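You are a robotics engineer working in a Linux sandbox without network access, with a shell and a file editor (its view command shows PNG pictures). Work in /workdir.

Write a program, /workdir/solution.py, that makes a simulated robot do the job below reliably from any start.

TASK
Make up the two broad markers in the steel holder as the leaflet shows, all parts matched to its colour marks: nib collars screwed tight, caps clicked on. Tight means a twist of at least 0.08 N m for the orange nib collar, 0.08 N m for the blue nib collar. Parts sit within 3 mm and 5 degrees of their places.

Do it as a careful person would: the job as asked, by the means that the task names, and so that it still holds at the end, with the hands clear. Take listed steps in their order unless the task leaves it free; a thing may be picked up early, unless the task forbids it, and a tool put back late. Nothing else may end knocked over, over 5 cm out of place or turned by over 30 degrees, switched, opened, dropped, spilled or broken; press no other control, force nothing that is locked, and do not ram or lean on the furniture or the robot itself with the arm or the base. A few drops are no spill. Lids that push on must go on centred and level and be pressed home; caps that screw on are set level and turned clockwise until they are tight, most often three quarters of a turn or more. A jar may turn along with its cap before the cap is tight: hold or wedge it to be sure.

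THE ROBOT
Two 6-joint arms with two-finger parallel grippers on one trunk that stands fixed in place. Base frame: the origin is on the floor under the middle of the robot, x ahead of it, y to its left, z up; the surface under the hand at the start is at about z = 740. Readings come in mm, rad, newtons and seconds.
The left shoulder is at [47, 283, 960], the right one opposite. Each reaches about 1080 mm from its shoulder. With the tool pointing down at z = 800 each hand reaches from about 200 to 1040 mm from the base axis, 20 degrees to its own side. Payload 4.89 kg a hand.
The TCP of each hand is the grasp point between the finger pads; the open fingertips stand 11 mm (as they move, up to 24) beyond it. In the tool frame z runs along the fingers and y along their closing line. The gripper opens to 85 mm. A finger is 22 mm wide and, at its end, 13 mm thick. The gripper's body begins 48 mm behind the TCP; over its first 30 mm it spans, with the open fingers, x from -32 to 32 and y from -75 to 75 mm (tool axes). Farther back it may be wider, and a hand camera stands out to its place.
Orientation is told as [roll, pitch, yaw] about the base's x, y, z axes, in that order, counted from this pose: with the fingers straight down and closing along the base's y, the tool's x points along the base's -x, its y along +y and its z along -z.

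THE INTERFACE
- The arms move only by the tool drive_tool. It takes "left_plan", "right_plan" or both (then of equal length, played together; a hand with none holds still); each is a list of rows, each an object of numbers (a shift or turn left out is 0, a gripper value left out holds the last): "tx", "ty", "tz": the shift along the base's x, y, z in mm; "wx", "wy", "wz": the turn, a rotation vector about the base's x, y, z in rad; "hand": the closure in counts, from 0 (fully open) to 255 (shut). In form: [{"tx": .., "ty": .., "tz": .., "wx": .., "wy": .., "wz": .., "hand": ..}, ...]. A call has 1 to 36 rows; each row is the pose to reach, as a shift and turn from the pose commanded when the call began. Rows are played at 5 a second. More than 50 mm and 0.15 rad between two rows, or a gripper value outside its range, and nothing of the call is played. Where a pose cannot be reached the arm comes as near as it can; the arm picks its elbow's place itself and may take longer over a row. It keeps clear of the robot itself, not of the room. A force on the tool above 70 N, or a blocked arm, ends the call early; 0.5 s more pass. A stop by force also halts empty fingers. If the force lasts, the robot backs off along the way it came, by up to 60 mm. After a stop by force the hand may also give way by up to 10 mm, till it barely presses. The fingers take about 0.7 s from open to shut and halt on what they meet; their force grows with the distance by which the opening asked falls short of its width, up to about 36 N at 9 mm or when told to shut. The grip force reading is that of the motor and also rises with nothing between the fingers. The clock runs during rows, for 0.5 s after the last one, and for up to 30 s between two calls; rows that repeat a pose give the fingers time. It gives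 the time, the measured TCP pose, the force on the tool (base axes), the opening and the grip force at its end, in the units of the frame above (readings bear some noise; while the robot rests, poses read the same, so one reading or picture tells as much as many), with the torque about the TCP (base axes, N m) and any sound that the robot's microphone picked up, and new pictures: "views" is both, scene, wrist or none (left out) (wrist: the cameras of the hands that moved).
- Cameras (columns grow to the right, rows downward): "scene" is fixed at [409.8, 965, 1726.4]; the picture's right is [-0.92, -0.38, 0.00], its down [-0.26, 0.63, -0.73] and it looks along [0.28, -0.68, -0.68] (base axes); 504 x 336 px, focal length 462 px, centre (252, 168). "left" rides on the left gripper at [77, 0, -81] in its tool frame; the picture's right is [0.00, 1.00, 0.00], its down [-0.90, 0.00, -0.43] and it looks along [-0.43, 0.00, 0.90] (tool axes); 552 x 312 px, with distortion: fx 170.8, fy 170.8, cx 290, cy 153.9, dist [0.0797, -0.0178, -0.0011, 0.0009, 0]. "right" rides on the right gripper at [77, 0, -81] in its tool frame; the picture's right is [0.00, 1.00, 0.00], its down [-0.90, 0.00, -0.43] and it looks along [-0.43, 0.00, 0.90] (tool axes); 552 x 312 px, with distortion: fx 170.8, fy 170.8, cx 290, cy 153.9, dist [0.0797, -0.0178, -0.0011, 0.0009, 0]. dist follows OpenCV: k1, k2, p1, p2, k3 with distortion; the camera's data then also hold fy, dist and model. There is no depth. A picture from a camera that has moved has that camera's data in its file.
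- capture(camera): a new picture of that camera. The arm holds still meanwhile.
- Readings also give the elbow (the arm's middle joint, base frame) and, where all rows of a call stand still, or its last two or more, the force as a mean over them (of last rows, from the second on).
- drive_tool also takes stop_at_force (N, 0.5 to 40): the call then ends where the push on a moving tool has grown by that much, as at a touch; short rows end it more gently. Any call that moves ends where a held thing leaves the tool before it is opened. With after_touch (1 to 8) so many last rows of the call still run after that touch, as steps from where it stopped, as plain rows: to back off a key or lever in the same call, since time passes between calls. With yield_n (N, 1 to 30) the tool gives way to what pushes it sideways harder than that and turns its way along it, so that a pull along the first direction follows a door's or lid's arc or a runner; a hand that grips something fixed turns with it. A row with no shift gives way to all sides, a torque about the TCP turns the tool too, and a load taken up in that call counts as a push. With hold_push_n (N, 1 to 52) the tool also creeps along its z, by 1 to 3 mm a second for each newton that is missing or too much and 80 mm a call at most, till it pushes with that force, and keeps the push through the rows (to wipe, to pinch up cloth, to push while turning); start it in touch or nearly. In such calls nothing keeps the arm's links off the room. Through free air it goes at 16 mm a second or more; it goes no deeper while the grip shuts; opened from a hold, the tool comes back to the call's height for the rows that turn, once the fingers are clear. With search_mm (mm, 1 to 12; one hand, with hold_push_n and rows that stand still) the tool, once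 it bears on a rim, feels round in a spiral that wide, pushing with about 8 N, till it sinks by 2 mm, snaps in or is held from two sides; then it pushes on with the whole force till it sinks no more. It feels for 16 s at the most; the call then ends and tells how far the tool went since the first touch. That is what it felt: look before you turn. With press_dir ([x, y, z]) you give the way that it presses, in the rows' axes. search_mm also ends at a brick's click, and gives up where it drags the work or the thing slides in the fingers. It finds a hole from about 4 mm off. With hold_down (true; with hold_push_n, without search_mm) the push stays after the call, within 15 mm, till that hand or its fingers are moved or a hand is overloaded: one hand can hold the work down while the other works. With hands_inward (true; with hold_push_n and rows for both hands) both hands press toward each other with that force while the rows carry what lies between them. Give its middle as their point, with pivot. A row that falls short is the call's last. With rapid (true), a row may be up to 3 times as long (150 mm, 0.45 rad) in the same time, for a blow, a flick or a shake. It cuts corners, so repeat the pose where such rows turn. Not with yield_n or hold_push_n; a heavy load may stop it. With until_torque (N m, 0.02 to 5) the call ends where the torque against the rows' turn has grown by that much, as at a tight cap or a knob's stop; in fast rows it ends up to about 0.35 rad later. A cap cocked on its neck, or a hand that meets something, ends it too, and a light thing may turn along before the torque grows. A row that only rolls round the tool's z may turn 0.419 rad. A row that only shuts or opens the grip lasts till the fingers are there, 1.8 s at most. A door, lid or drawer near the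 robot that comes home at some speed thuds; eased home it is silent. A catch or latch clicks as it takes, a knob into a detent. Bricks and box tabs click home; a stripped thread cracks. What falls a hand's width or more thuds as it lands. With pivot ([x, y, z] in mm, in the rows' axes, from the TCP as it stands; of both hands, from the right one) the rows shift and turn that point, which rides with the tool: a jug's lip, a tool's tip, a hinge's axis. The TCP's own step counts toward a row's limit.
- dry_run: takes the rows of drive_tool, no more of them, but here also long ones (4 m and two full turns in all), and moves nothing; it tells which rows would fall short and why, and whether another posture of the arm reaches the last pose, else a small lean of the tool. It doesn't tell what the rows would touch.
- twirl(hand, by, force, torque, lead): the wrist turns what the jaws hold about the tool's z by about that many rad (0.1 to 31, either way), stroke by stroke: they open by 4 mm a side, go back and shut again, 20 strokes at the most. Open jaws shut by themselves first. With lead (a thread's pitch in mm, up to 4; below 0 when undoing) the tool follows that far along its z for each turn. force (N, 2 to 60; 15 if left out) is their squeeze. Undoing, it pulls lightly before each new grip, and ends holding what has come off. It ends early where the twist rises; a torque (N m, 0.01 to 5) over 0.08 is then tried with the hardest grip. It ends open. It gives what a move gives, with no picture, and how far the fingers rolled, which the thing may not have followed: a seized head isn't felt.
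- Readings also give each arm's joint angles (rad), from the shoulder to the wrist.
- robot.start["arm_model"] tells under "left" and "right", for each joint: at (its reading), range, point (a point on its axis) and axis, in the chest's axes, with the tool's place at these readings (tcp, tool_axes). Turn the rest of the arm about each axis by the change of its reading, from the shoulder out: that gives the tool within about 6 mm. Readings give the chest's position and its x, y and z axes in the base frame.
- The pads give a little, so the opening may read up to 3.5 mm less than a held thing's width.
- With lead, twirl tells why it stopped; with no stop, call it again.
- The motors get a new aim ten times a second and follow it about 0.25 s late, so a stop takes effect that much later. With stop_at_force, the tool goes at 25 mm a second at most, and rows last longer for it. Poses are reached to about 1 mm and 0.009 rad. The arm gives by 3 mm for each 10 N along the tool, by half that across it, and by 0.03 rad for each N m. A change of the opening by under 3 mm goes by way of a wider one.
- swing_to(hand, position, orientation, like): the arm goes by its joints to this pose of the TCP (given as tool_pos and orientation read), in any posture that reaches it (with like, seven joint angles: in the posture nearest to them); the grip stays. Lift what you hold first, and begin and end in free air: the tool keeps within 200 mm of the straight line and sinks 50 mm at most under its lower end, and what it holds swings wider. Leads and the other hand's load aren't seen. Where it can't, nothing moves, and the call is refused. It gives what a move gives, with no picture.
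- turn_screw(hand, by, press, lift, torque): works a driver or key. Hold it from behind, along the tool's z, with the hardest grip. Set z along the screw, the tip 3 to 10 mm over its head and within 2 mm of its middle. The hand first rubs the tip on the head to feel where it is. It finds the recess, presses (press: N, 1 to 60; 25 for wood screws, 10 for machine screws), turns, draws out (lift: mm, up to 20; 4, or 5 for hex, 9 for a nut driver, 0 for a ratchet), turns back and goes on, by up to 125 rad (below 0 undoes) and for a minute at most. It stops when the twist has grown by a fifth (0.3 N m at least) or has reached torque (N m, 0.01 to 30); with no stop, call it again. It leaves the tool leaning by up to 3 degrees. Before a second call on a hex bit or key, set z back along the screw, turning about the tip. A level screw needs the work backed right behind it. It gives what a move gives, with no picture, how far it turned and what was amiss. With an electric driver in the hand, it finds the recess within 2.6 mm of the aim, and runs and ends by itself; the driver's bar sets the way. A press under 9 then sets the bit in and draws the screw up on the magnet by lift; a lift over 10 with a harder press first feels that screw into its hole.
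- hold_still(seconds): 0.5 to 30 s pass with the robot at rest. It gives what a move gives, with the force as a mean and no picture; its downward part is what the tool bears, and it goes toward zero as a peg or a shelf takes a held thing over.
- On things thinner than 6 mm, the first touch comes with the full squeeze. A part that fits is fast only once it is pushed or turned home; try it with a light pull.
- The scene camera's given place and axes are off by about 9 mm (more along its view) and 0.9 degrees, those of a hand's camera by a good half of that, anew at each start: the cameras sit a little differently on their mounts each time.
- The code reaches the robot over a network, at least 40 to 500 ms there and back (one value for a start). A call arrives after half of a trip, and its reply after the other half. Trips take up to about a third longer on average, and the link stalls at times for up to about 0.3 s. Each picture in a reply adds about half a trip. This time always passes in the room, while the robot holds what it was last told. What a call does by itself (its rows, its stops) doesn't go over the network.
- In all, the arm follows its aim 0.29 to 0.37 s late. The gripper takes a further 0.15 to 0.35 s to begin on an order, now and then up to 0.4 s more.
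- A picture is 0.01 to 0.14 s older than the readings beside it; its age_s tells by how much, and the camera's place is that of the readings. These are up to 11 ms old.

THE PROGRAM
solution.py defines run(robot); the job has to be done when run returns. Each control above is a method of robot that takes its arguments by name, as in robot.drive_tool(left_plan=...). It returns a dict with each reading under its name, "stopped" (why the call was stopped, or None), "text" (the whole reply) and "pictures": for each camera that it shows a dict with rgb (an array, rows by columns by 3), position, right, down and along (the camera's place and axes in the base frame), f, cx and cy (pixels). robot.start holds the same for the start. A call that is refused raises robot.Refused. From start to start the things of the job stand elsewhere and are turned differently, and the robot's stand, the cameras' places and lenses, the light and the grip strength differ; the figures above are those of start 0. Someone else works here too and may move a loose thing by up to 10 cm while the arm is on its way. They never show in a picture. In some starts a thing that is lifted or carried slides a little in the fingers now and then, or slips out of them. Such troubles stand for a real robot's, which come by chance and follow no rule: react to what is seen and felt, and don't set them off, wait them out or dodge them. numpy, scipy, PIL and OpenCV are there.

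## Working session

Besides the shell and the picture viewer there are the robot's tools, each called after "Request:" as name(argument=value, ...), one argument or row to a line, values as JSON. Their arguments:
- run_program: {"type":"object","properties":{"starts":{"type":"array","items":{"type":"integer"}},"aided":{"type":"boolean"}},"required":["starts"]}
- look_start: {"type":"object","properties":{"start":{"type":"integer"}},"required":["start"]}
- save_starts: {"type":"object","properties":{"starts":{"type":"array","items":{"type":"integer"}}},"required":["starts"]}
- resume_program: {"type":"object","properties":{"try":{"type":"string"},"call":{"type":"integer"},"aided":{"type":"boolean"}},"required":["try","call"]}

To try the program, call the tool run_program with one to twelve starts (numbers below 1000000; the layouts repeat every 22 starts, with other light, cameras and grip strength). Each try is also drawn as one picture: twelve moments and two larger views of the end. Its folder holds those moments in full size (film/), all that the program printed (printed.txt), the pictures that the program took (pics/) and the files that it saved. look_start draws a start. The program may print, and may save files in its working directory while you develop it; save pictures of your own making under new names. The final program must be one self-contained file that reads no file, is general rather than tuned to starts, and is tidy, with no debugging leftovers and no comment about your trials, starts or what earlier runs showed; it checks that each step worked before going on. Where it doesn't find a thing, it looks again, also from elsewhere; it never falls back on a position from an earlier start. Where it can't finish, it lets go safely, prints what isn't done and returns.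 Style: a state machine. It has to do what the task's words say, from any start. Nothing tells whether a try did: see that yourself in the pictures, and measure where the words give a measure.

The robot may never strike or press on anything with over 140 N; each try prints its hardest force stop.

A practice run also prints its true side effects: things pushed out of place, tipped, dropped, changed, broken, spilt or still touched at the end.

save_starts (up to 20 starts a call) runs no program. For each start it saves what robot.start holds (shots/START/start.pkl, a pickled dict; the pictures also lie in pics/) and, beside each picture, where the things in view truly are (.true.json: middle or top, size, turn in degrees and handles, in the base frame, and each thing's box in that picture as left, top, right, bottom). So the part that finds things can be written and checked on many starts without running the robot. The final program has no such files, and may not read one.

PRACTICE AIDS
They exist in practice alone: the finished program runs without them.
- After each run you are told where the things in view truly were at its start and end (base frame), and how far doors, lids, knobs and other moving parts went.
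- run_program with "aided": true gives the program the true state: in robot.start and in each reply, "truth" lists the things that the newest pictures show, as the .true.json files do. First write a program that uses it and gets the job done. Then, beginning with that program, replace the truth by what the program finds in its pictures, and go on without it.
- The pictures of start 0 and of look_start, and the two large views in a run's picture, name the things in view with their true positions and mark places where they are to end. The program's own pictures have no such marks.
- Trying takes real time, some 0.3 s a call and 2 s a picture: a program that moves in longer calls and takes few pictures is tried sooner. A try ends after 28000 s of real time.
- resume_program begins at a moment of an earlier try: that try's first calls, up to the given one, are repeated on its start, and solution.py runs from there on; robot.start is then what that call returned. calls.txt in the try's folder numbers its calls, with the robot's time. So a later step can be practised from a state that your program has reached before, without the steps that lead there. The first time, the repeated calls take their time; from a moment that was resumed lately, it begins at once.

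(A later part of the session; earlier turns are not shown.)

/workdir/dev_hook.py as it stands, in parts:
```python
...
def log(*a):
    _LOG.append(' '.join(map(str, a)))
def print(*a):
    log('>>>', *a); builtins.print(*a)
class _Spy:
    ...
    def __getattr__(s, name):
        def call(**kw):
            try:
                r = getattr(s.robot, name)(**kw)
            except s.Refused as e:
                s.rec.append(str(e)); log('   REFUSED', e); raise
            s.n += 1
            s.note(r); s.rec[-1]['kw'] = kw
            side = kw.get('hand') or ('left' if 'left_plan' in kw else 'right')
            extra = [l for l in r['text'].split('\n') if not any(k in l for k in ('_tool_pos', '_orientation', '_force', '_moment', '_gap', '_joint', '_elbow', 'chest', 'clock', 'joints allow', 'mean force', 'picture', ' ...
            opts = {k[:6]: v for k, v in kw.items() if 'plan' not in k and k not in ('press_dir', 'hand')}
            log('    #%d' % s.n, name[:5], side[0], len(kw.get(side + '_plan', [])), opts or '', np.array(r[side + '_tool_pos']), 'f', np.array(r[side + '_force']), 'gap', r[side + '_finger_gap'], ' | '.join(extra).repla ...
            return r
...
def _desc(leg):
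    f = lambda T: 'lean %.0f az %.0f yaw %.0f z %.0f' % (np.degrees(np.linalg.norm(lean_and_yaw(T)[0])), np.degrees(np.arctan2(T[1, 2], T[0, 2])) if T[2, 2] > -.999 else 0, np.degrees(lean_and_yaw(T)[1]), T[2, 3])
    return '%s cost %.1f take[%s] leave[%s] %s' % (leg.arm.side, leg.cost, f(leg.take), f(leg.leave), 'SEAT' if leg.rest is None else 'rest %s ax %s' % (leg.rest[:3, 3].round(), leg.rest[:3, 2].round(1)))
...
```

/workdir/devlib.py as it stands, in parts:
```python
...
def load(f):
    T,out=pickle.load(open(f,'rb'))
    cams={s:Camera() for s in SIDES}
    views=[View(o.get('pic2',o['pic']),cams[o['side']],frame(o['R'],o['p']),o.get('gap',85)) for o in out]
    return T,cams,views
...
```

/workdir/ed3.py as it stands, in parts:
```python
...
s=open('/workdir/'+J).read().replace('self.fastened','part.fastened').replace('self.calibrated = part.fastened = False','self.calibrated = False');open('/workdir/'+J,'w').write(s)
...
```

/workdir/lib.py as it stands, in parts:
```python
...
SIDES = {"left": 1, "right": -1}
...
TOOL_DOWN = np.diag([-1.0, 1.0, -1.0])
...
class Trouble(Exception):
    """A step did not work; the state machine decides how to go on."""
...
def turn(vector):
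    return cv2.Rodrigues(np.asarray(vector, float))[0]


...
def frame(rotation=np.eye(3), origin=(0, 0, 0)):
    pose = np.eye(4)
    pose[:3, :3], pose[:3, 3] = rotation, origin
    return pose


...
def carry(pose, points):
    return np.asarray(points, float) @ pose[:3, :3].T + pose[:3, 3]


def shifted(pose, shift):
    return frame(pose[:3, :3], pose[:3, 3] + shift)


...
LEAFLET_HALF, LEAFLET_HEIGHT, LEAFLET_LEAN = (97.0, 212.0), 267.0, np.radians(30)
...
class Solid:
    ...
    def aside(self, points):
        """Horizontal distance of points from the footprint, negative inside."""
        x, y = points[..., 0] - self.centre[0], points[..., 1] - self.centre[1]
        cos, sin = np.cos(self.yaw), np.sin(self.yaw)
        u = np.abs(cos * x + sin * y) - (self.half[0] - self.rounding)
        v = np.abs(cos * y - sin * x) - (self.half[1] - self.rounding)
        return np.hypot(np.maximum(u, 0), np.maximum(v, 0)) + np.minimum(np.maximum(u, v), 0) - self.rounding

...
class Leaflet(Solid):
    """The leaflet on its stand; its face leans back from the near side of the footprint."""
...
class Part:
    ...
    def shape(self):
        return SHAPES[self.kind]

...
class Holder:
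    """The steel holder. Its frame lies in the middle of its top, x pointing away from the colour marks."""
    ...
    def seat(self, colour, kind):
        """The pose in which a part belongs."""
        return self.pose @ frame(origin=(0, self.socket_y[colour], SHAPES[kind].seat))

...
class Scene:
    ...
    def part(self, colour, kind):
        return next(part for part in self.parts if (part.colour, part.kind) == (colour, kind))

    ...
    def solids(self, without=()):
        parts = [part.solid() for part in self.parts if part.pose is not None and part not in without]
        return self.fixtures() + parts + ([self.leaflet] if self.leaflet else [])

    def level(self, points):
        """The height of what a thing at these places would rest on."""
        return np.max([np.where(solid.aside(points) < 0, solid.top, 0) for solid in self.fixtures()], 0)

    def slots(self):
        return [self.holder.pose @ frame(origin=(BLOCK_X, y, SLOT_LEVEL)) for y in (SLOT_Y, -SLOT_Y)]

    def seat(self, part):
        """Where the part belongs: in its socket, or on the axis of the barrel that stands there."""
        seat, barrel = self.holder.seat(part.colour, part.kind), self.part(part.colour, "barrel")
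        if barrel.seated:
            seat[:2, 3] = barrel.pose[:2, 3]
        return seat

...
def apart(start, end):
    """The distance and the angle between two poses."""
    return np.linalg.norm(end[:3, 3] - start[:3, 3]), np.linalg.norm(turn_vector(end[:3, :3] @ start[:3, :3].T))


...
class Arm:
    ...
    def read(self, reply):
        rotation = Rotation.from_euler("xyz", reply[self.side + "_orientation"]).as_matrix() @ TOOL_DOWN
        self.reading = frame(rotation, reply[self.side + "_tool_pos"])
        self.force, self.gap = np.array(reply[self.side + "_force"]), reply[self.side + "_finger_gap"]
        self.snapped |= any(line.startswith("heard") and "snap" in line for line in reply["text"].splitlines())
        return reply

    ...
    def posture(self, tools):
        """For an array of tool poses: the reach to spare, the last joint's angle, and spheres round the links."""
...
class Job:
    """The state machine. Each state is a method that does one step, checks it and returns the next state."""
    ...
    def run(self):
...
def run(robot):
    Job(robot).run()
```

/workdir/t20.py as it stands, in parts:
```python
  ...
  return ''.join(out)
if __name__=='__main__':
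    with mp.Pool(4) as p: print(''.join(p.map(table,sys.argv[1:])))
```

```bash
cd /workdir && python3 - <<'EOF'
import pickle,glob,numpy as np
seen=set()
for d in sorted(glob.glob('/workdir/runs/01[5-8]*')):
    k=int(d.split('start')[1])%22
    if k in seen: continue
    seen.add(k)
    rec=pickle.load(open(d+'/rec.pkl','rb'));T={}
    for r in rec:
        if not isinstance(r,str):
            for t in r.get('truth') or []: T.setdefault((t['name'],round(t['centre'][2])),t)
    h=[t for t in T.values() if 'holder' in t['name']][0]
    print(k,h['centre'][:2],[ (t['name'][-12:],[int(x) for x in t['centre']],int(t['yaw']),t['size'] if 'carton' not in t['name'] else '') for t in T.values() if 'marker' not in t['name'] and 'collar' not in t['name'] and 'ink' not in t['name']])
EOF
```

```text
0 [726.0, 75.0] [(' clay carton', [1171, -265, 762], -93, ''), (' clay carton', [1206, -280, 807], -76, '')]
1 [726.0, 125.0] [(' clay carton', [1171, -215, 762], -93, ''), (' clay carton', [1206, -230, 807], -76, '')]
2 [726.0, -25.0] [(' clay carton', [1171, -365, 762], -93, '')]
3 [726.0, -25.0] [(' clay carton', [1171, -365, 762], -93, ''), (' clay carton', [1206, -380, 807], -76, '')]
4 [776.0, 75.0] [(' clay carton', [1221, -265, 762], -93, ''), (' clay carton', [1256, -281, 807], -76, '')]
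6 [726.0, -25.0] [(' clay carton', [1171, -365, 762], -93, ''), (' clay carton', [1206, -380, 807], -76, '')]
7 [776.0, -75.0] [(' clay carton', [1221, -415, 762], -93, ''), (' clay carton', [1256, -431, 807], -76, '')]
8 [726.0, 75.0] [(' clay carton', [1171, -265, 762], -93, ''), (' clay carton', [1206, -280, 807], -76, '')]
9 [726.0, -25.0] [(' clay carton', [1171, -365, 762], -93, ''), (' clay carton', [1206, -380, 807], -76, '')]
10 [726.0, -25.0] [(' clay carton', [1171, -365, 762], -93, ''), (' clay carton', [1206, -380, 807], -76, '')]
11 [726.0, 25.0] [(' clay carton', [1171, -315, 762], -93, ''), (' clay carton', [1206, -330, 807], -76, '')]
12 [726.0, 75.0] [(' clay carton', [1171, -265, 762], -93, ''), (' clay carton', [1206, -280, 807], -76, '')]
13 [776.0, 25.0] [(' clay carton', [1221, -315, 762], -93, ''), (' clay carton', [1256, -331, 807], -76, '')]
14 [726.0, -25.0] [(' clay carton', [1171, -365, 762], -93, ''), (' clay carton', [1206, -380, 807], -76, '')]
15 [726.0, 75.0] [(' clay carton', [1171, -265, 762], -93, ''), (' clay carton', [1206, -280, 807], -76, '')]
16 [726.0, 25.0] [(' clay carton', [1171, -315, 762], -93, ''), (' clay carton', [1206, -330, 807], -76, '')]
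17 [776.0, 125.0] [(' clay carton', [1221, -215, 762], -93, ''), (' clay carton', [1256, -231, 807], -76, '')]
18 [726.0, 75.0] [(' clay carton', [1171, -265, 762], -93, ''), (' clay carton', [1206, -280, 807], -76, '')]
19 [726.0, -75.0] [(' clay carton', [1171, -415, 762], -93, ''), (' clay carton', [1206, -430, 807], -76, '')]
20 [726.0, 75.0] [(' clay carton', [1171, -265, 762], -93, ''), (' clay carton', [1206, -280, 807], -76, '')]
21 [726.0, -25.0] [(' clay carton', [1171, -365, 762], -93, ''), (' clay carton', [1206, -380, 807], -76, '')]
```

```bash
cd /workdir && cat > ideal.py <<'EOF'
"""planner/route test on random layouts with an ideal robot and perfect sight: python3 ideal.py FROM TO [-v]"""
import os;os.environ['OMP_NUM_THREADS']='1'
import sys,pickle,time,lib,numpy as np,traceback
from lib import *
np.set_printoptions(precision=1,suppress=True,linewidth=200)
START=pickle.load(open('shots/0/start.pkl','rb'))
V='-v' in sys.argv
class Fake:
    class Refused(Exception): pass
    def __init__(s): s.start=START;s.job=None;s.rows=0;s.gap={k:85. for k in SIDES};s.T={};s.least=99
    def reply(s):
        r={'text':'heard: snap rose to the torque','stopped':None}
        for k,T in s.T.items():
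            r[k+'_orientation']=Rotation.from_matrix(T[:3,:3]@TOOL_DOWN).as_euler('xyz');r[k+'_tool_pos']=T[:3,3];r[k+'_force']=np.zeros(3);r[k+'_finger_gap']=s.gap[k]
        return r
    def drive_tool(s,**kw):
        k='left' if 'left_plan' in kw else 'right';rows=kw[k+'_plan'];T0=s.T[k];s.rows+=len(rows);arm=s.job.crew.arms[k=='right'];prev=T0;Ts=[]
        assert len(rows)<=36
        for r in rows:
            T=frame(turn([r['wx'],r['wy'],r['wz']])@T0[:3,:3],T0[:3,3]+[r['tx'],r['ty'],r['tz']])
            d,a=apart(prev,T);assert d<50 and a<.15,(d,a);prev=T;Ts.append(T)
            if 'hand' in r:
                s.gap[k]=85.2-.3347*r['hand']
                if r['hand']>252: s.gap[k]=s.job.part.shape.width
        sp,roll,_=arm.posture(np.array(Ts))
        if sp.min()<-4.5 or np.abs(roll).max()>3.054: raise Trouble('OUT OF REACH spare %.0f roll %.2f'%(sp.min(),np.abs(roll).max()))
        s.T[k]=T;return s.reply()
    def twirl(s,**kw): return s.reply()
def layout(seed,scene):
    g=np.random.default_rng(seed)
    hx=g.choice([726,726,726,776]);hy=g.choice([-75,-25,25,75,125])
    scene.holder=Holder([hx,hy,784,0],1);yaw=g.uniform(-.3,.18)
    scene.leaflet=Leaflet(np.array([hx+g.uniform(348,440),hy+g.uniform(-20,105),740]),yaw,LEAFLET_HALF,740+LEAFLET_HEIGHT)
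    for p,slot in zip(scene.parts[2:4],scene.slots()[::-1]): p.pose=slot
    for p in scene.parts:
        while p.pose is None:
            xy=np.array([hx+g.uniform(-122,238),hy+g.uniform(-320,325),0]);lean=0 if g.random()<.72 else g.choice(p.shape.leans[1:])
            R=turn(Z*g.uniform(0,6.3))@turn(Y*lean);pose=frame(R,xy-R@p.shape.middle);c=carry(pose,p.shape.corners);lv=scene.level(c)
            if np.ptp(lv)>0 or lv[0]>750: continue
            pose=shifted(pose,Z*(lv[0]-c[:,2].min()+.4));pts=carry(pose,p.shape.points)
            if min(s.aside(pts).min() for s in scene.solids()[2:])<GAP or scene.leaflet.aside(pts).min()<15: continue
            p.pose=pose
GAP=float(os.environ.get('GAP',18))
def trial(seed):
    rb=Fake();job=Job(rb);rb.job=job;s=job.scene;msgs=[]
    for a in job.crew.arms: a.bias=np.eye(4);a.aim=a.pose;rb.T[a.side]=a.pose
    layout(seed,s);job.calibrated=True;log=[]
    lib.print=lambda *a:msgs.append(' '.join(map(str,a)))
    def look(arm):
        if arm.held: arm.held.pose=arm.pose@arm.grip
    job.crew.look=look;s.refine=lambda *a:1.;s.open_end=lambda c:1.;s.track_holder=s.track_barrel=lambda *a,**k:True;job.update_grip=lambda v:0.
    s.fit_in_seat=lambda p,v:(1.,s.seat(p))
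    for p in s.parts:
        def lose(p=p): p.seated=False
        p.lose=lose
    old=job.adopt
    def adopt(leg):
        if leg: log.append('%s%s:%.0f%s'%(job.part.colour[0],job.part.kind[:3],leg.cost,'' if leg.rest is None else 'r'))
        if V:
            import solution;print(job.part,job.part.middle,job.part.axis,leg and solution._desc(leg))
        return old(leg)
    job.adopt=adopt;mr=job.make_room
    def make_room(): log.append('ROOM');return mr()
    job.make_room=make_room
    def survey(): return job.choose
    job.survey=survey;t=time.process_time()
    try: job.run()
    except Exception: msgs.append(traceback.format_exc()[-500:])
    ok=msgs[-1].startswith('both')
    print(seed,'ok' if ok else 'FAIL','%.0fs rows %d'%(time.process_time()-t,rb.rows),' '.join(log)[:260],sorted(set(msgs[:-1] if ok else msgs)) or '',flush=True)
if __name__=='__main__':
    for seed in range(int(sys.argv[1]),int(sys.argv[2])): trial(seed)
EOF
timeout 500 python3 ideal.py 0 4
```

```text
0 ok 45s rows 1381 obar:0 bbar:8r bbar:3 ocar:1 bcar:1 ocol:10r ocol:4 bcol:2 ocap:0 bcap:1 
1 ok 40s rows 1334 obar:3 bbar:0 ocar:1 bcar:1 ocol:2 bcol:2 ocap:0 bcap:0 
2 ok 34s rows 1219 obar:0 bbar:1 ocar:1 bcar:1 ocol:3 bcol:2 ocap:1 bcap:1 
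3 ok 32s rows 1313 obar:0 bbar:3 ocar:1 bcar:1 ocol:2 bcol:2 ocap:3 bcap:3 
```

```bash
cd /workdir; (nohup python3 ideal.py 4 60 > tmp/id1.txt 2>&1 &) ; (nohup python3 ideal.py 60 116 > tmp/id2.txt 2>&1 &); sleep 2
```

```text
(no output)
```

Request:
run_program(
  starts=[19,23,24,25,26,27,28,29,30,31,32,33],
  aided=true,
)

```text
start 19: the program ran to its end; ended at 710 s after 241 calls; force stops 0; side effects: none; picture: runs/019_start19/film.png
truly, at the start (base frame, mm): orange marker barrel middle [833.0, -293.0, 793.0], turned 42.0 degrees; orange ink cartridge middle [841.0, -107.0, 798.0], turned -90.0 degrees; blue marker barrel middle [659.0, -153.0, 793.0], turned 167.0 degrees; blue ink cartridge middle [841.0, -43.0, 798.0], turned -90.0 degrees; orange nib collar middle [832.0, 150.0, 775.0], turned -32.0 degrees; orange broad marker cap middle [620.0, 6.0, 758.0], turned 14.0 degrees; blue nib collar middle [881.0, -59.0, 775.0], turned -62.0 degrees; blue broad marker cap middle [614.0, -65.0, 755.0], turned -93.0 degrees; steel marker holder middle [726.0, -75.0, 766.0], turned -90.0 degrees
truly, at the end (base frame, mm): orange marker barrel middle [727.0, -35.0, 801.0], turned -2.0 degrees; blue marker barrel middle [726.0, -115.0, 801.0], turned 89.0 degrees; blue ink cartridge middle [725.0, -115.0, 808.0], turned -82.0 degrees; orange nib collar middle [727.0, -35.0, 863.0], turned -25.0 degrees; orange broad marker cap middle [727.0, -35.0, 879.0], turned 10.0 degrees; blue nib collar middle [726.0, -115.0, 863.0], turned -61.0 degrees; blue broad marker cap middle [726.0, -115.0, 879.0], turned 149.0 degrees
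both markers are made up
clock 710 calls 241 pics 63 cpu 97

start 23: the program ran to its end; ended at 696 s after 229 calls; force stops 0; side effects: none; picture: runs/019_start23/film.png
truly, at the start (base frame, mm): orange marker barrel middle [652.0, -44.0, 793.0], turned 0.0 degrees; orange ink cartridge middle [841.0, 93.0, 798.0], turned -90.0 degrees; blue marker barrel middle [887.0, 337.0, 793.0], turned 94.0 degrees; blue ink cartridge middle [841.0, 157.0, 798.0], turned -90.0 degrees; orange nib collar middle [871.0, 281.0, 775.0], turned 173.0 degrees; orange broad marker cap middle [732.0, -173.0, 758.0], turned 99.0 degrees; blue nib collar middle [935.0, 45.0, 767.0], turned -144.0 degrees; blue broad marker cap middle [925.0, 135.0, 758.0], turned 153.0 degrees; steel marker holder middle [726.0, 125.0, 766.0], turned -90.0 degrees; marker project board middle [766.0, 125.0, 757.0], turned -90.0 degrees
truly, at the end (base frame, mm): orange marker barrel middle [726.0, 165.0, 801.0], turned -2.0 degrees; blue marker barrel middle [726.0, 85.0, 801.0], turned 90.0 degrees; orange nib collar middle [726.0, 165.0, 863.0], turned 179.0 degrees; orange broad marker cap middle [726.0, 165.0, 879.0], turned 129.0 degrees; blue nib collar middle [726.0, 85.0, 863.0], turned -131.0 degrees; blue broad marker cap middle [726.0, 85.0, 879.0], turned 161.0 degrees
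both markers are made up
clock 696 calls 229 pics 63 cpu 94

start 24: the program ran to its end; ended at 804 s after 263 calls; force stops 0; side effects: none; picture: runs/019_start24/film.png
truly, at the start (base frame, mm): orange marker barrel middle [741.0, -319.0, 785.0], turned -94.0 degrees; orange ink cartridge middle [841.0, -57.0, 798.0], turned -90.0 degrees; blue marker barrel middle [684.0, 163.0, 793.0], turned -105.0 degrees; blue ink cartridge middle [841.0, 7.0, 798.0], turned -90.0 degrees; orange nib collar middle [750.0, 137.0, 775.0], turned -179.0 degrees; orange broad marker cap middle [600.0, -83.0, 754.0], turned 84.0 degrees; blue nib collar middle [787.0, -39.0, 775.0], turned -173.0 degrees; blue broad marker cap middle [885.0, 172.0, 766.0], turned 172.0 degrees; steel marker holder middle [726.0, -25.0, 766.0], turned -90.0 degrees
truly, at the end (base frame, mm): orange marker barrel middle [726.0, 14.0, 801.0], turned -91.0 degrees; blue marker barrel middle [725.0, -66.0, 801.0], turned 178.0 degrees; orange nib collar middle [726.0, 14.0, 863.0], turned -167.0 degrees; orange broad marker cap middle [726.0, 14.0, 879.0], turned -135.0 degrees; blue nib collar middle [725.0, -66.0, 863.0], turned -178.0 degrees; blue broad marker cap middle [725.0, -66.0, 879.0], turned -176.0 degrees
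both markers are made up
clock 804 calls 263 pics 63 cpu 97

start 25: the program ran to its end; ended at 904 s after 312 calls; force stops 0; side effects: none; picture: runs/019_start25/film.png
truly, at the start (base frame, mm): orange marker barrel middle [786.0, -152.0, 793.0], turned 30.0 degrees; orange ink cartridge middle [841.0, -57.0, 798.0], turned -90.0 degrees; blue marker barrel middle [955.0, 112.0, 756.0], turned -173.0 degrees; blue ink cartridge middle [841.0, 7.0, 798.0], turned -90.0 degrees; orange nib collar middle [642.0, 78.0, 775.0], turned 94.0 degrees; orange broad marker cap middle [931.0, -76.0, 758.0], turned -58.0 degrees; blue nib collar middle [667.0, -236.0, 775.0], turned 68.0 degrees; blue broad marker cap middle [916.0, -199.0, 755.0], turned 90.0 degrees; steel marker holder middle [726.0, -25.0, 766.0], turned -90.0 degrees; marker project board middle [766.0, -25.0, 757.0], turned -90.0 degrees
truly, at the end (base frame, mm): orange marker barrel middle [726.0, 14.0, 801.0], turned -2.0 degrees; blue marker barrel middle [725.0, -65.0, 801.0], turned -1.0 degrees; orange nib collar middle [726.0, 14.0, 863.0], turned 117.0 degrees; orange broad marker cap middle [726.0, 14.0, 879.0], turned -74.0 degrees; blue nib collar middle [725.0, -65.0, 863.0], turned 71.0 degrees; blue broad marker cap middle [725.0, -65.0, 879.0], turned 50.0 degrees
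both markers are made up
clock 904 calls 312 pics 69 cpu 108

start 26: the program ran to its end; ended at 848 s after 256 calls; force stops 0; side effects: none; picture: runs/019_start26/film.png
truly, at the start (base frame, mm): orange marker barrel middle [757.0, -242.0, 756.0], turned 178.0 degrees; orange ink cartridge middle [891.0, 43.0, 798.0], turned -90.0 degrees; blue marker barrel middle [835.0, 211.0, 793.0], turned -156.0 degrees; blue ink cartridge middle [891.0, 107.0, 798.0], turned -90.0 degrees; orange nib collar middle [712.0, 361.0, 755.0], turned -7.0 degrees; orange broad marker cap middle [925.0, -45.0, 766.0], turned 165.0 degrees; blue nib collar middle [932.0, 137.0, 775.0], turned 179.0 degrees; blue broad marker cap middle [694.0, 152.0, 766.0], turned 66.0 degrees
truly, at the end (base frame, mm): orange marker barrel middle [777.0, 115.0, 801.0], turned -91.0 degrees; blue marker barrel middle [776.0, 35.0, 801.0], turned 88.0 degrees; orange nib collar middle [777.0, 115.0, 863.0], turned -130.0 degrees; orange broad marker cap middle [777.0, 115.0, 879.0], turned 147.0 degrees; blue nib collar middle [776.0, 35.0, 863.0], turned -179.0 degrees; blue broad marker cap middle [776.0, 35.0, 879.0], turned 38.0 degrees
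both markers are made up
clock 848 calls 256 pics 63 cpu 93

start 27: the program ran to its end; ended at 788 s after 233 calls; force stops 0; side effects: none; picture: runs/019_start27/film.png
truly, at the start (base frame, mm): orange marker barrel middle [673.0, 272.0, 793.0], turned -39.0 degrees; orange ink cartridge middle [841.0, 93.0, 798.0], turned -90.0 degrees; blue marker barrel middle [749.0, 386.0, 785.0], turned 56.0 degrees; blue ink cartridge middle [841.0, 157.0, 798.0], turned -90.0 degrees; orange nib collar middle [608.0, 63.0, 767.0], turned -34.0 degrees; orange broad marker cap middle [756.0, -78.0, 766.0], turned -34.0 degrees; blue nib collar middle [647.0, 4.0, 775.0], turned -61.0 degrees; blue broad marker cap middle [637.0, 153.0, 766.0], turned 107.0 degrees; steel marker holder middle [726.0, 125.0, 766.0], turned -90.0 degrees; marker project board middle [766.0, 125.0, 757.0], turned -90.0 degrees
truly, at the end (base frame, mm): orange marker barrel middle [726.0, 165.0, 801.0], turned -1.0 degrees; blue marker barrel middle [726.0, 85.0, 801.0], turned -1.0 degrees; orange nib collar middle [726.0, 165.0, 863.0], turned -17.0 degrees; orange broad marker cap middle [726.0, 165.0, 879.0], turned -13.0 degrees; blue nib collar middle [726.0, 85.0, 863.0], turned -44.0 degrees; blue broad marker cap middle [726.0, 85.0, 879.0], turned 45.0 degrees
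the orange barrel has slid in the fingers
both markers are made up
clock 788 calls 233 pics 63 cpu 96

start 28: the program ran to its end; ended at 819 s after 263 calls; force stops 0; side effects: none; picture: runs/019_start28/film.png
truly, at the start (base frame, mm): orange marker barrel middle [920.0, -127.0, 785.0], turned -42.0 degrees; orange ink cartridge middle [841.0, -57.0, 798.0], turned -90.0 degrees; blue marker barrel middle [852.0, -176.0, 793.0], turned 125.0 degrees; blue ink cartridge middle [841.0, 7.0, 798.0], turned -90.0 degrees; orange nib collar middle [839.0, 61.0, 775.0], turned -39.0 degrees; orange broad marker cap middle [672.0, -153.0, 766.0], turned -128.0 degrees; blue nib collar middle [931.0, -27.0, 767.0], turned -29.0 degrees; blue broad marker cap middle [614.0, -160.0, 758.0], turned -42.0 degrees
truly, at the end (base frame, mm): orange marker barrel middle [726.0, 14.0, 801.0], turned -92.0 degrees; blue marker barrel middle [725.0, -66.0, 801.0], turned 179.0 degrees; orange nib collar middle [726.0, 14.0, 863.0], turned 30.0 degrees; orange broad marker cap middle [726.0, 14.0, 879.0], turned -177.0 degrees; blue nib collar middle [725.0, -66.0, 863.0], turned -51.0 degrees; blue broad marker cap middle [725.0, -66.0, 879.0], turned -48.0 degrees
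both markers are made up
clock 818 calls 263 pics 63 cpu 106

start 29: the program ran to its end; ended at 870 s after 286 calls; force stops 0; side effects: none; picture: runs/019_start29/film.png
truly, at the start (base frame, mm): orange marker barrel middle [854.0, -348.0, 785.0], turned -33.0 degrees; orange ink cartridge middle [891.0, -107.0, 798.0], turned -90.0 degrees; blue marker barrel middle [657.0, 116.0, 785.0], turned -155.0 degrees; blue ink cartridge middle [891.0, -43.0, 798.0], turned -90.0 degrees; orange nib collar middle [796.0, 86.0, 775.0], turned 89.0 degrees; orange broad marker cap middle [886.0, 3.0, 766.0], turned -30.0 degrees; blue nib collar middle [1009.0, -225.0, 753.0], turned -98.0 degrees; blue broad marker cap middle [857.0, 177.0, 755.0], turned 178.0 degrees; steel marker holder middle [776.0, -75.0, 766.0], turned -90.0 degrees; marker project board middle [816.0, -75.0, 757.0], turned -90.0 degrees
truly, at the end (base frame, mm): orange marker barrel middle [776.0, -35.0, 801.0], turned -1.0 degrees; blue marker barrel middle [775.0, -116.0, 801.0], turned -90.0 degrees; orange nib collar middle [776.0, -35.0, 863.0], turned 103.0 degrees; orange broad marker cap middle [776.0, -35.0, 879.0], turned -26.0 degrees; blue nib collar middle [775.0, -116.0, 863.0], turned -84.0 degrees; blue broad marker cap middle [775.0, -116.0, 879.0], turned 12.0 degrees
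the orange cap is no longer where it was
both markers are made up
clock 870 calls 286 pics 70 cpu 105

start 30: the program ran to its end; ended at 792 s after 246 calls; force stops 0; side effects: none; picture: runs/019_start30/film.png
truly, at the start (base frame, mm): orange marker barrel middle [849.0, -53.0, 793.0], turned 149.0 degrees; orange ink cartridge middle [841.0, 43.0, 798.0], turned -90.0 degrees; blue marker barrel middle [764.0, 363.0, 756.0], turned 164.0 degrees; blue ink cartridge middle [841.0, 107.0, 798.0], turned -90.0 degrees; orange nib collar middle [692.0, 363.0, 755.0], turned -4.0 degrees; orange broad marker cap middle [944.0, 50.0, 758.0], turned -155.0 degrees; blue nib collar middle [662.0, 132.0, 775.0], turned -101.0 degrees; blue broad marker cap middle [930.0, -31.0, 758.0], turned 148.0 degrees; steel marker holder middle [726.0, 75.0, 766.0], turned -90.0 degrees
truly, at the end (base frame, mm): orange marker barrel middle [725.0, 116.0, 801.0], turned 89.0 degrees; blue marker barrel middle [724.0, 36.0, 801.0], turned 91.0 degrees; orange nib collar middle [725.0, 116.0, 863.0], turned -24.0 degrees; blue nib collar middle [724.0, 36.0, 863.0], turned -102.0 degrees; blue broad marker cap middle [724.0, 36.0, 879.0], turned 120.0 degrees
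both markers are made up
clock 792 calls 246 pics 63 cpu 105

start 31: the program ran to its end; ended at 856 s after 280 calls; force stops 0; side effects: none; picture: runs/019_start31/film.png
truly, at the start (base frame, mm): orange marker barrel middle [647.0, -89.0, 793.0], turned -164.0 degrees; orange ink cartridge middle [841.0, -57.0, 798.0], turned -90.0 degrees; blue marker barrel middle [962.0, 78.0, 756.0], turned -171.0 degrees; blue ink cartridge middle [841.0, 7.0, 798.0], turned -90.0 degrees; orange nib collar middle [877.0, 272.0, 753.0], turned -154.0 degrees; orange broad marker cap middle [620.0, -149.0, 758.0], turned -161.0 degrees; blue nib collar middle [802.0, -303.0, 767.0], turned -150.0 degrees; blue broad marker cap middle [783.0, 299.0, 758.0], turned 135.0 degrees; steel marker holder middle [726.0, -25.0, 766.0], turned -90.0 degrees; marker project board middle [766.0, -25.0, 757.0], turned -90.0 degrees
truly, at the end (base frame, mm): orange marker barrel middle [726.0, 14.0, 801.0], turned 179.0 degrees; blue marker barrel middle [726.0, -66.0, 801.0], turned 89.0 degrees; orange nib collar middle [726.0, 14.0, 863.0], turned 105.0 degrees; orange broad marker cap middle [726.0, 14.0, 879.0], turned -124.0 degrees; blue nib collar middle [726.0, -66.0, 863.0], turned -153.0 degrees; blue broad marker cap middle [726.0, -66.0, 879.0], turned 129.0 degrees
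both markers are made up
clock 856 calls 280 pics 66 cpu 105

start 32: the program ran to its end; ended at 817 s after 255 calls; force stops 0; side effects: none; picture: runs/019_start32/film.png
truly, at the start (base frame, mm): orange marker barrel middle [654.0, 171.0, 793.0], turned -75.0 degrees; orange ink cartridge middle [841.0, -57.0, 798.0], turned -90.0 degrees; blue marker barrel middle [825.0, 267.0, 785.0], turned -175.0 degrees; blue ink cartridge middle [841.0, 7.0, 798.0], turned -90.0 degrees; orange nib collar middle [877.0, 6.0, 775.0], turned -174.0 degrees; orange broad marker cap middle [823.0, 60.0, 766.0], turned 78.0 degrees; blue nib collar middle [761.0, -313.0, 767.0], turned 112.0 degrees; blue broad marker cap middle [618.0, -6.0, 762.0], turned -128.0 degrees; steel marker holder middle [726.0, -25.0, 766.0], turned -90.0 degrees; marker project board middle [766.0, -25.0, 757.0], turned -90.0 degrees
truly, at the end (base frame, mm): orange marker barrel middle [726.0, 15.0, 801.0], turned -91.0 degrees; blue marker barrel middle [725.0, -65.0, 801.0], turned 89.0 degrees; orange nib collar middle [726.0, 15.0, 863.0], turned -179.0 degrees; orange broad marker cap middle [726.0, 15.0, 879.0], turned 134.0 degrees; blue nib collar middle [725.0, -65.0, 863.0], turned 106.0 degrees; blue broad marker cap middle [725.0, -65.0, 879.0], turned -133.0 degrees
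both markers are made up
clock 816 calls 255 pics 63 cpu 102

start 33: the program ran to its end; ended at 794 s after 272 calls; force stops 0; side effects: none; picture: runs/019_start33/film.png
truly, at the start (base frame, mm): orange marker barrel middle [929.0, 147.0, 785.0], turned 9.0 degrees; orange ink cartridge middle [841.0, -7.0, 798.0], turned -90.0 degrees; blue marker barrel middle [640.0, 107.0, 793.0], turned -107.0 degrees; blue ink cartridge middle [841.0, 57.0, 798.0], turned -90.0 degrees; orange nib collar middle [805.0, 247.0, 775.0], turned 6.0 degrees; orange broad marker cap middle [889.0, 13.0, 766.0], turned 179.0 degrees; blue nib collar middle [784.0, -110.0, 775.0], turned -115.0 degrees; blue broad marker cap middle [854.0, -160.0, 766.0], turned 158.0 degrees; steel marker holder middle [726.0, 25.0, 766.0], turned -90.0 degrees; marker project board middle [766.0, 25.0, 757.0], turned -90.0 degrees
truly, at the end (base frame, mm): orange marker barrel middle [722.0, 66.0, 801.0], turned 0.0 degrees; blue marker barrel middle [721.0, -14.0, 801.0], turned 179.0 degrees; orange nib collar middle [722.0, 66.0, 863.0], turned 15.0 degrees; orange broad marker cap middle [722.0, 66.0, 879.0], turned -169.0 degrees; blue nib collar middle [721.0, -14.0, 863.0], turned -122.0 degrees; blue broad marker cap middle [721.0, -14.0, 879.0], turned 151.0 degrees
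the blue barrel has slid in the fingers
the blue collar is no longer where it was
both markers are made up
clock 794 calls 272 pics 65 cpu 109
```

View /workdir/runs/019_start30/film.png

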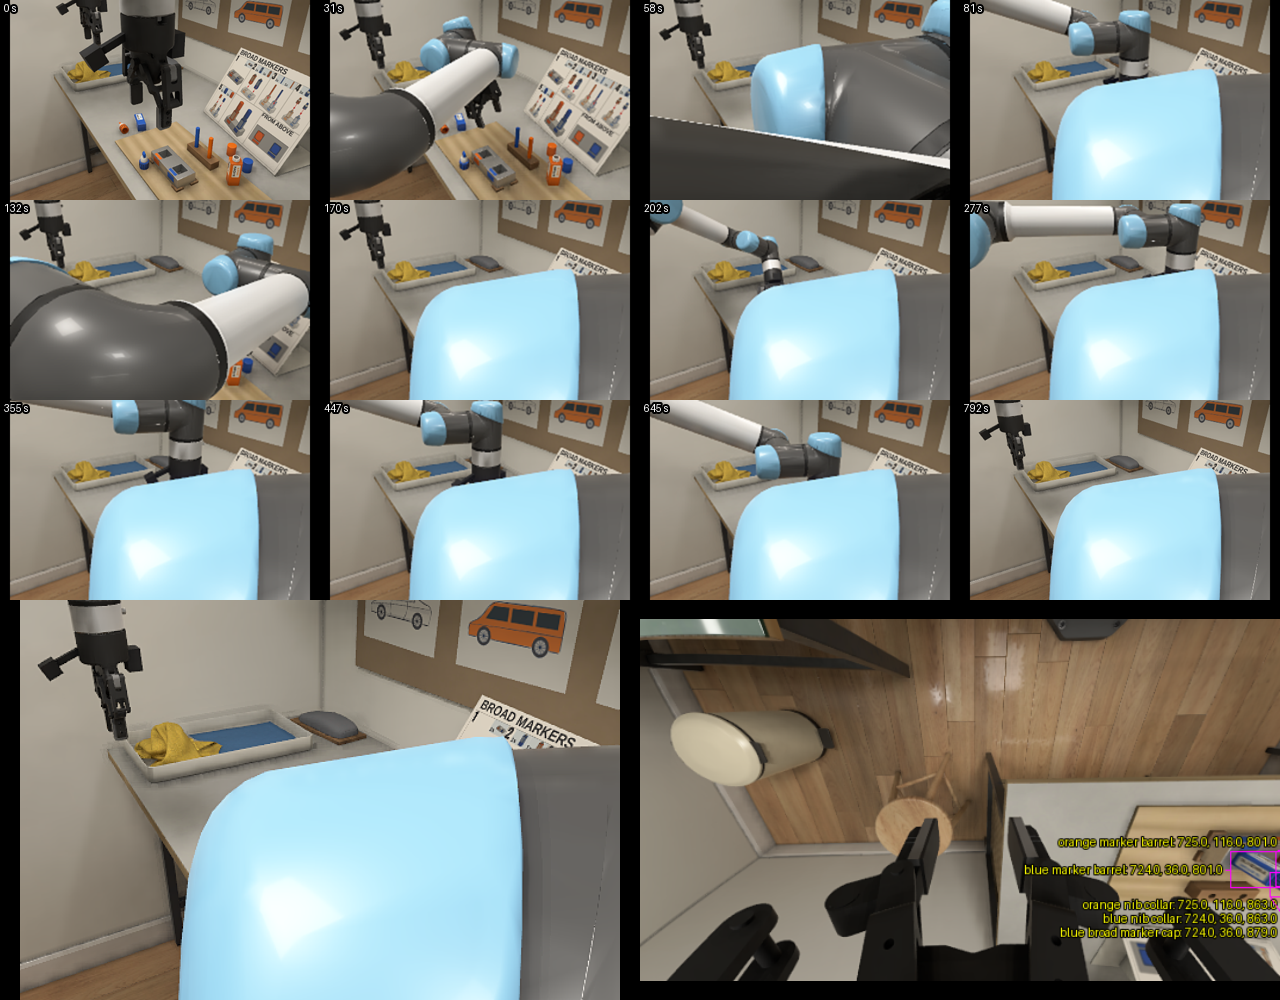

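```bash
cd /workdir; cat tmp/id1.txt tmp/id2.txt | wc -l; cat tmp/id1.txt tmp/id2.txt | grep "FAIL\|\[\|ROOM" | cut -c1-420; grep -n "track_holder\|^\[.*LOWER\|search" runs/019_start33/log.txt | cut -c1-200 | head -40
```

```text
41
14 ok 37s rows 1274 obar:0 bbar:0 ocar:1 bcar:1 ocol:2 ocol:1r bcol:4 ocol:2 ocap:0 bcap:1 ['transfer: the right arm finds no free way']
17 ok 44s rows 1321 obar:0 obar:0r bbar:3 obar:1 obar:0r obar:1 ocar:1 bcar:1 ocol:2 bcol:2 ocap:1 bcap:0 ['transfer: the right arm finds no free way']
66 ok 47s rows 1537 obar:8 bbar:0 bbar:0r bbar:0 bbar:0r bbar:1 bbar:0r bbar:0 bbar:0r bbar:1 ocar:1 bcar:1 ocol:2 bcol:5 ocap:3 bcap:1 ['transfer: the right arm finds no free way']
75 FAIL 263s rows 1710 obar:0 bbar:0 ocar:1 bcar:1 bcol:3 ROOM ocol:1r ROOM ocol:1r ROOM ocol:1r ROOM ocol:1r ROOM ocol:1r ROOM ocol:1r ROOM ocol:1r ROOM ocol:1r ROOM ocol:1r ['not done: orange collar, orange cap, blue cap']
80:      .track_holder True [725.4  24.5 783.9   0.1]
83:[132s cpu 35] LOWER orange barrel
127:      .track_holder True [725.6  24.5 783.9  -0. ]
130:[175s cpu 41] LOWER blue barrel
140:    #73 drive l 5 {'hold_p': 10, 'search': 4} [721.4 -14.3 839.9] f [ 8.8 -6.7  7.6] gap 32.2 the left went: [-4.2, 0.7, 0.1] 
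221:      .track_holder True [720.9  26.1 783.9  -0.6]
225:[284s cpu 72] LOWER orange cartridge
274:      .track_holder True [720.6  26.2 783.9  -0.8]
278:[344s cpu 85] LOWER blue cartridge
333:      .track_holder True [720.9  25.7 783.9  -0.7]
337:[406s cpu 91] LOWER orange collar
411:      .track_holder True [721.   26.  783.9  -0.8]
415:[539s cpu 96] LOWER blue collar
422:    #190 drive r 5 {'hold_p': 10, 'search': 4} [721.2 -13.7 870.3] f [-1.7 -0.9  6.8] gap 29.9 the right went: [-1.5, 0.0, -4.8] 
502:      .track_holder True [720.7  25.7 783.9  -0.6]
506:[702s cpu 104] LOWER orange cap
571:      .track_holder True [720.7  25.9 783.9  -0.7]
575:[761s cpu 108] LOWER blue cap
```

```bash
cd /workdir && cat > final_truth.py <<'EOF'
import pickle,glob,sys,numpy as np
for d in sorted(glob.glob(f'/workdir/runs/{sys.argv[1]}*')):
    rec=pickle.load(open(d+'/rec.pkl','rb'));T={}
    for r in rec:
        if not isinstance(r,str):
            for t in r.get('truth') or []: T[t['name']]=t
    h=np.array(T['steel marker holder']['centre'])
    print(d[-7:],' '.join('%s%s%s'%(n[0]+n.split()[-1][:3],(np.array(t['centre'])-h*(1,1,0)).round().astype(int),'t%d'%t['tilt'] if t['tilt']>1 else '') for n,t in sorted(T.items()) if n.split()[0] in('orange','blue')))
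EOF
python3 final_truth.py 019_start3; sed -n 100,150p runs/019_start33/log.txt | grep -v "aim-pose" | cut -c1-190
```

```text
start30 bcap[ -1 -40 879] bcar[ -1 -40 808] bbar[ -1 -40 801] bcol[ -1 -40 863] ocap[  0  40 879] ocar[  0  40 808] obar[  0  40 801] ocol[  0  40 863]
start31 bcap[  0 -40 879] bcar[  0 -40 808] bbar[  0 -40 801] bcol[  0 -40 863] ocap[  0  40 879] ocar[  1  41 808] obar[  0  40 801] ocol[  0  40 863]
start32 bcap[ -1 -40 879] bcar[ -1 -40 808] bbar[ -1 -40 801] bcol[ -1 -40 863] ocap[  0  40 879] ocar[ -1  40 808] obar[  0  40 801] ocol[  0  40 863]
start33 bcap[ -1 -40 879] bcar[  0 -40 808] bbar[ -1 -40 801] bcol[ -1 -40 863] ocap[  0  40 879] ocar[  1  40 808] obar[  0  40 801] ocol[  0  40 863]
      .fit_in_seat 0.88 over -0.2 at [726.   64.8 755.7]
      = orange barrel belief-truth [ 0.1 -0.2 -0.3] tilt 0/0 age 0
[150s cpu 36] CHOOSE orange barrel
      .adopt left cost 0.3 take[lean 0 az 0 yaw -16 z 828] leave[lean 0 az 0 yaw -90 z 835] SEAT
[150s cpu 38] APPROACH blue barrel
    #55 drive l 10  [639.2 106.2 898.2] f [-1.  -0.2  0.4] gap 46.6  
    #56 drive l 1 {'views': 'wrist'} [639.2 106.2 898.2] f [0.  1.6 0.9] gap 46.6  pic 23
      .refine blue barrel 0.90 [639.9 106.2 792.9]
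    #57 drive l 5  [639.5 105.2 868.5] f [ 0.3  0.3 -1. ] gap 46.6  
    #58 drive l 1 {'views': 'wrist'} [639.5 105.3 868.6] f [-0.2 -0.1 -0.2] gap 46.6  pic 24
      .refine blue barrel 0.94 [639.7 106.3 792.9]
      = blue barrel belief-truth [-0.3 -0.7 -0.1] tilt 0/0 age 0
[160s cpu 39] GRASP blue barrel
    #59 drive l 10 {'stop_a': 5} [639.9 105.9 826.5] f [-0.4 -0.1 -0.2] gap 46.6  
    #60 drive l 1  [639.8 105.8 826.7] f [-0.2 -0.2 -0.2] gap 32.2  
      = blue barrel belief-truth [-0.3  0.3 -0.1] tilt 0/0 age 0
[165s cpu 39] TRANSFER blue barrel
    #61 drive l 4  [638.5 106.4 847.5] f [-0.2 -0.2  0. ] gap 32.2  
    #62 drive l 30  [724.2 -56.3 888.7] f [0.3 0.5 0.3] gap 32.2  
    #63 drive l 1 {'views': 'wrist'} [724.2 -56.3 888.7] f [ 0.8  0.4 -0.9] gap 32.2  pic 25
      .see_grip 0.86 middle [ 0.6 -0.5 38.1] pitch -0.1
      .update_grip 4.6 grip [ 0.6 -0.5 38.1]
>>> the blue barrel has slid in the fingers
      .adopt left cost 0.2 take[lean 0 az 0 yaw 0 z 889] leave[lean 0 az 0 yaw -90 z 839] SEAT
      .track_holder True [725.6  24.5 783.9  -0. ]
      = blue barrel belief-truth [ 0.2 -0.8  0.5] tilt 0/0 age 0
[175s cpu 41] LOWER blue barrel
    #64 drive l 5  [726.7 -17.1 892.4] f [-0.3 -0.8  0.1] gap 32.2  
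    #65 drive l 6 {'stop_a': 4} [726.6 -16.8 870.3] f [-0.8 -0.2  0.2] gap 32.2  
    #66 drive l 1  [725.5 -16.2 871.5] f [ 0.8 -0.4  0.1] gap 32.2  
    #67 drive l 1  [725.4 -16.2 871.3] f [-0.2 -0.5  0. ] gap 32.2  
    #68 drive l 1  [726.5 -15.2 871. ] f [ 0.6 -1.2 -0.4] gap 32.2  
    #69 drive l 1  [726.5 -15.2 871.1] f [-0.9  0.4 -0.5] gap 32.2  
    #70 drive l 1  [724.3 -15.  870.7] f [ 0.5 -0.1 -0.3] gap 32.2  
    #71 drive l 1  [725.4 -14.2 870.8] f [ 0.1 -0.5 -0.8] gap 32.2  
    #72 drive l 17 {'stop_a': 4} [725.3 -14.8 866.1] f [1.  0.2 0.5] gap 32.2 stopped in row 5 (left hand): touch 
    #73 drive l 5 {'hold_p': 10, 'search': 4} [721.4 -14.3 839.9] f [ 8.8 -6.7  7.6] gap 32.2 the left went: [-4.2, 0.7, 0.1] 
    #74 drive l 3  [719.5 -13.2 839.8] f [ 7.8 -6.   1.8] gap 32.2  
    #75 drive l 4 {'stop_a': 4} [719.7 -13.3 839.8] f [ 1.4 -0.1  0. ] gap 32.2 stopped in row 3 (left hand): touch 
      = blue barrel belief-truth [ 0.3 -0.7  0.6] tilt 1/1 age 0
[208s cpu 41] RELEASE blue barrel
    #76 drive l 1  [719.7 -13.4 839.8] f [-0.2  0.8 -1.1] gap 46.1  
      = blue barrel belief-truth [-0.7 -0.7  0.6] tilt 1/0 age 0
[209s cpu 41] INSPECT blue barrel
    #77 drive l 6  [718.8 -12.2 885.7] f [-0.7  0.  -0.8] gap 46.1  
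```

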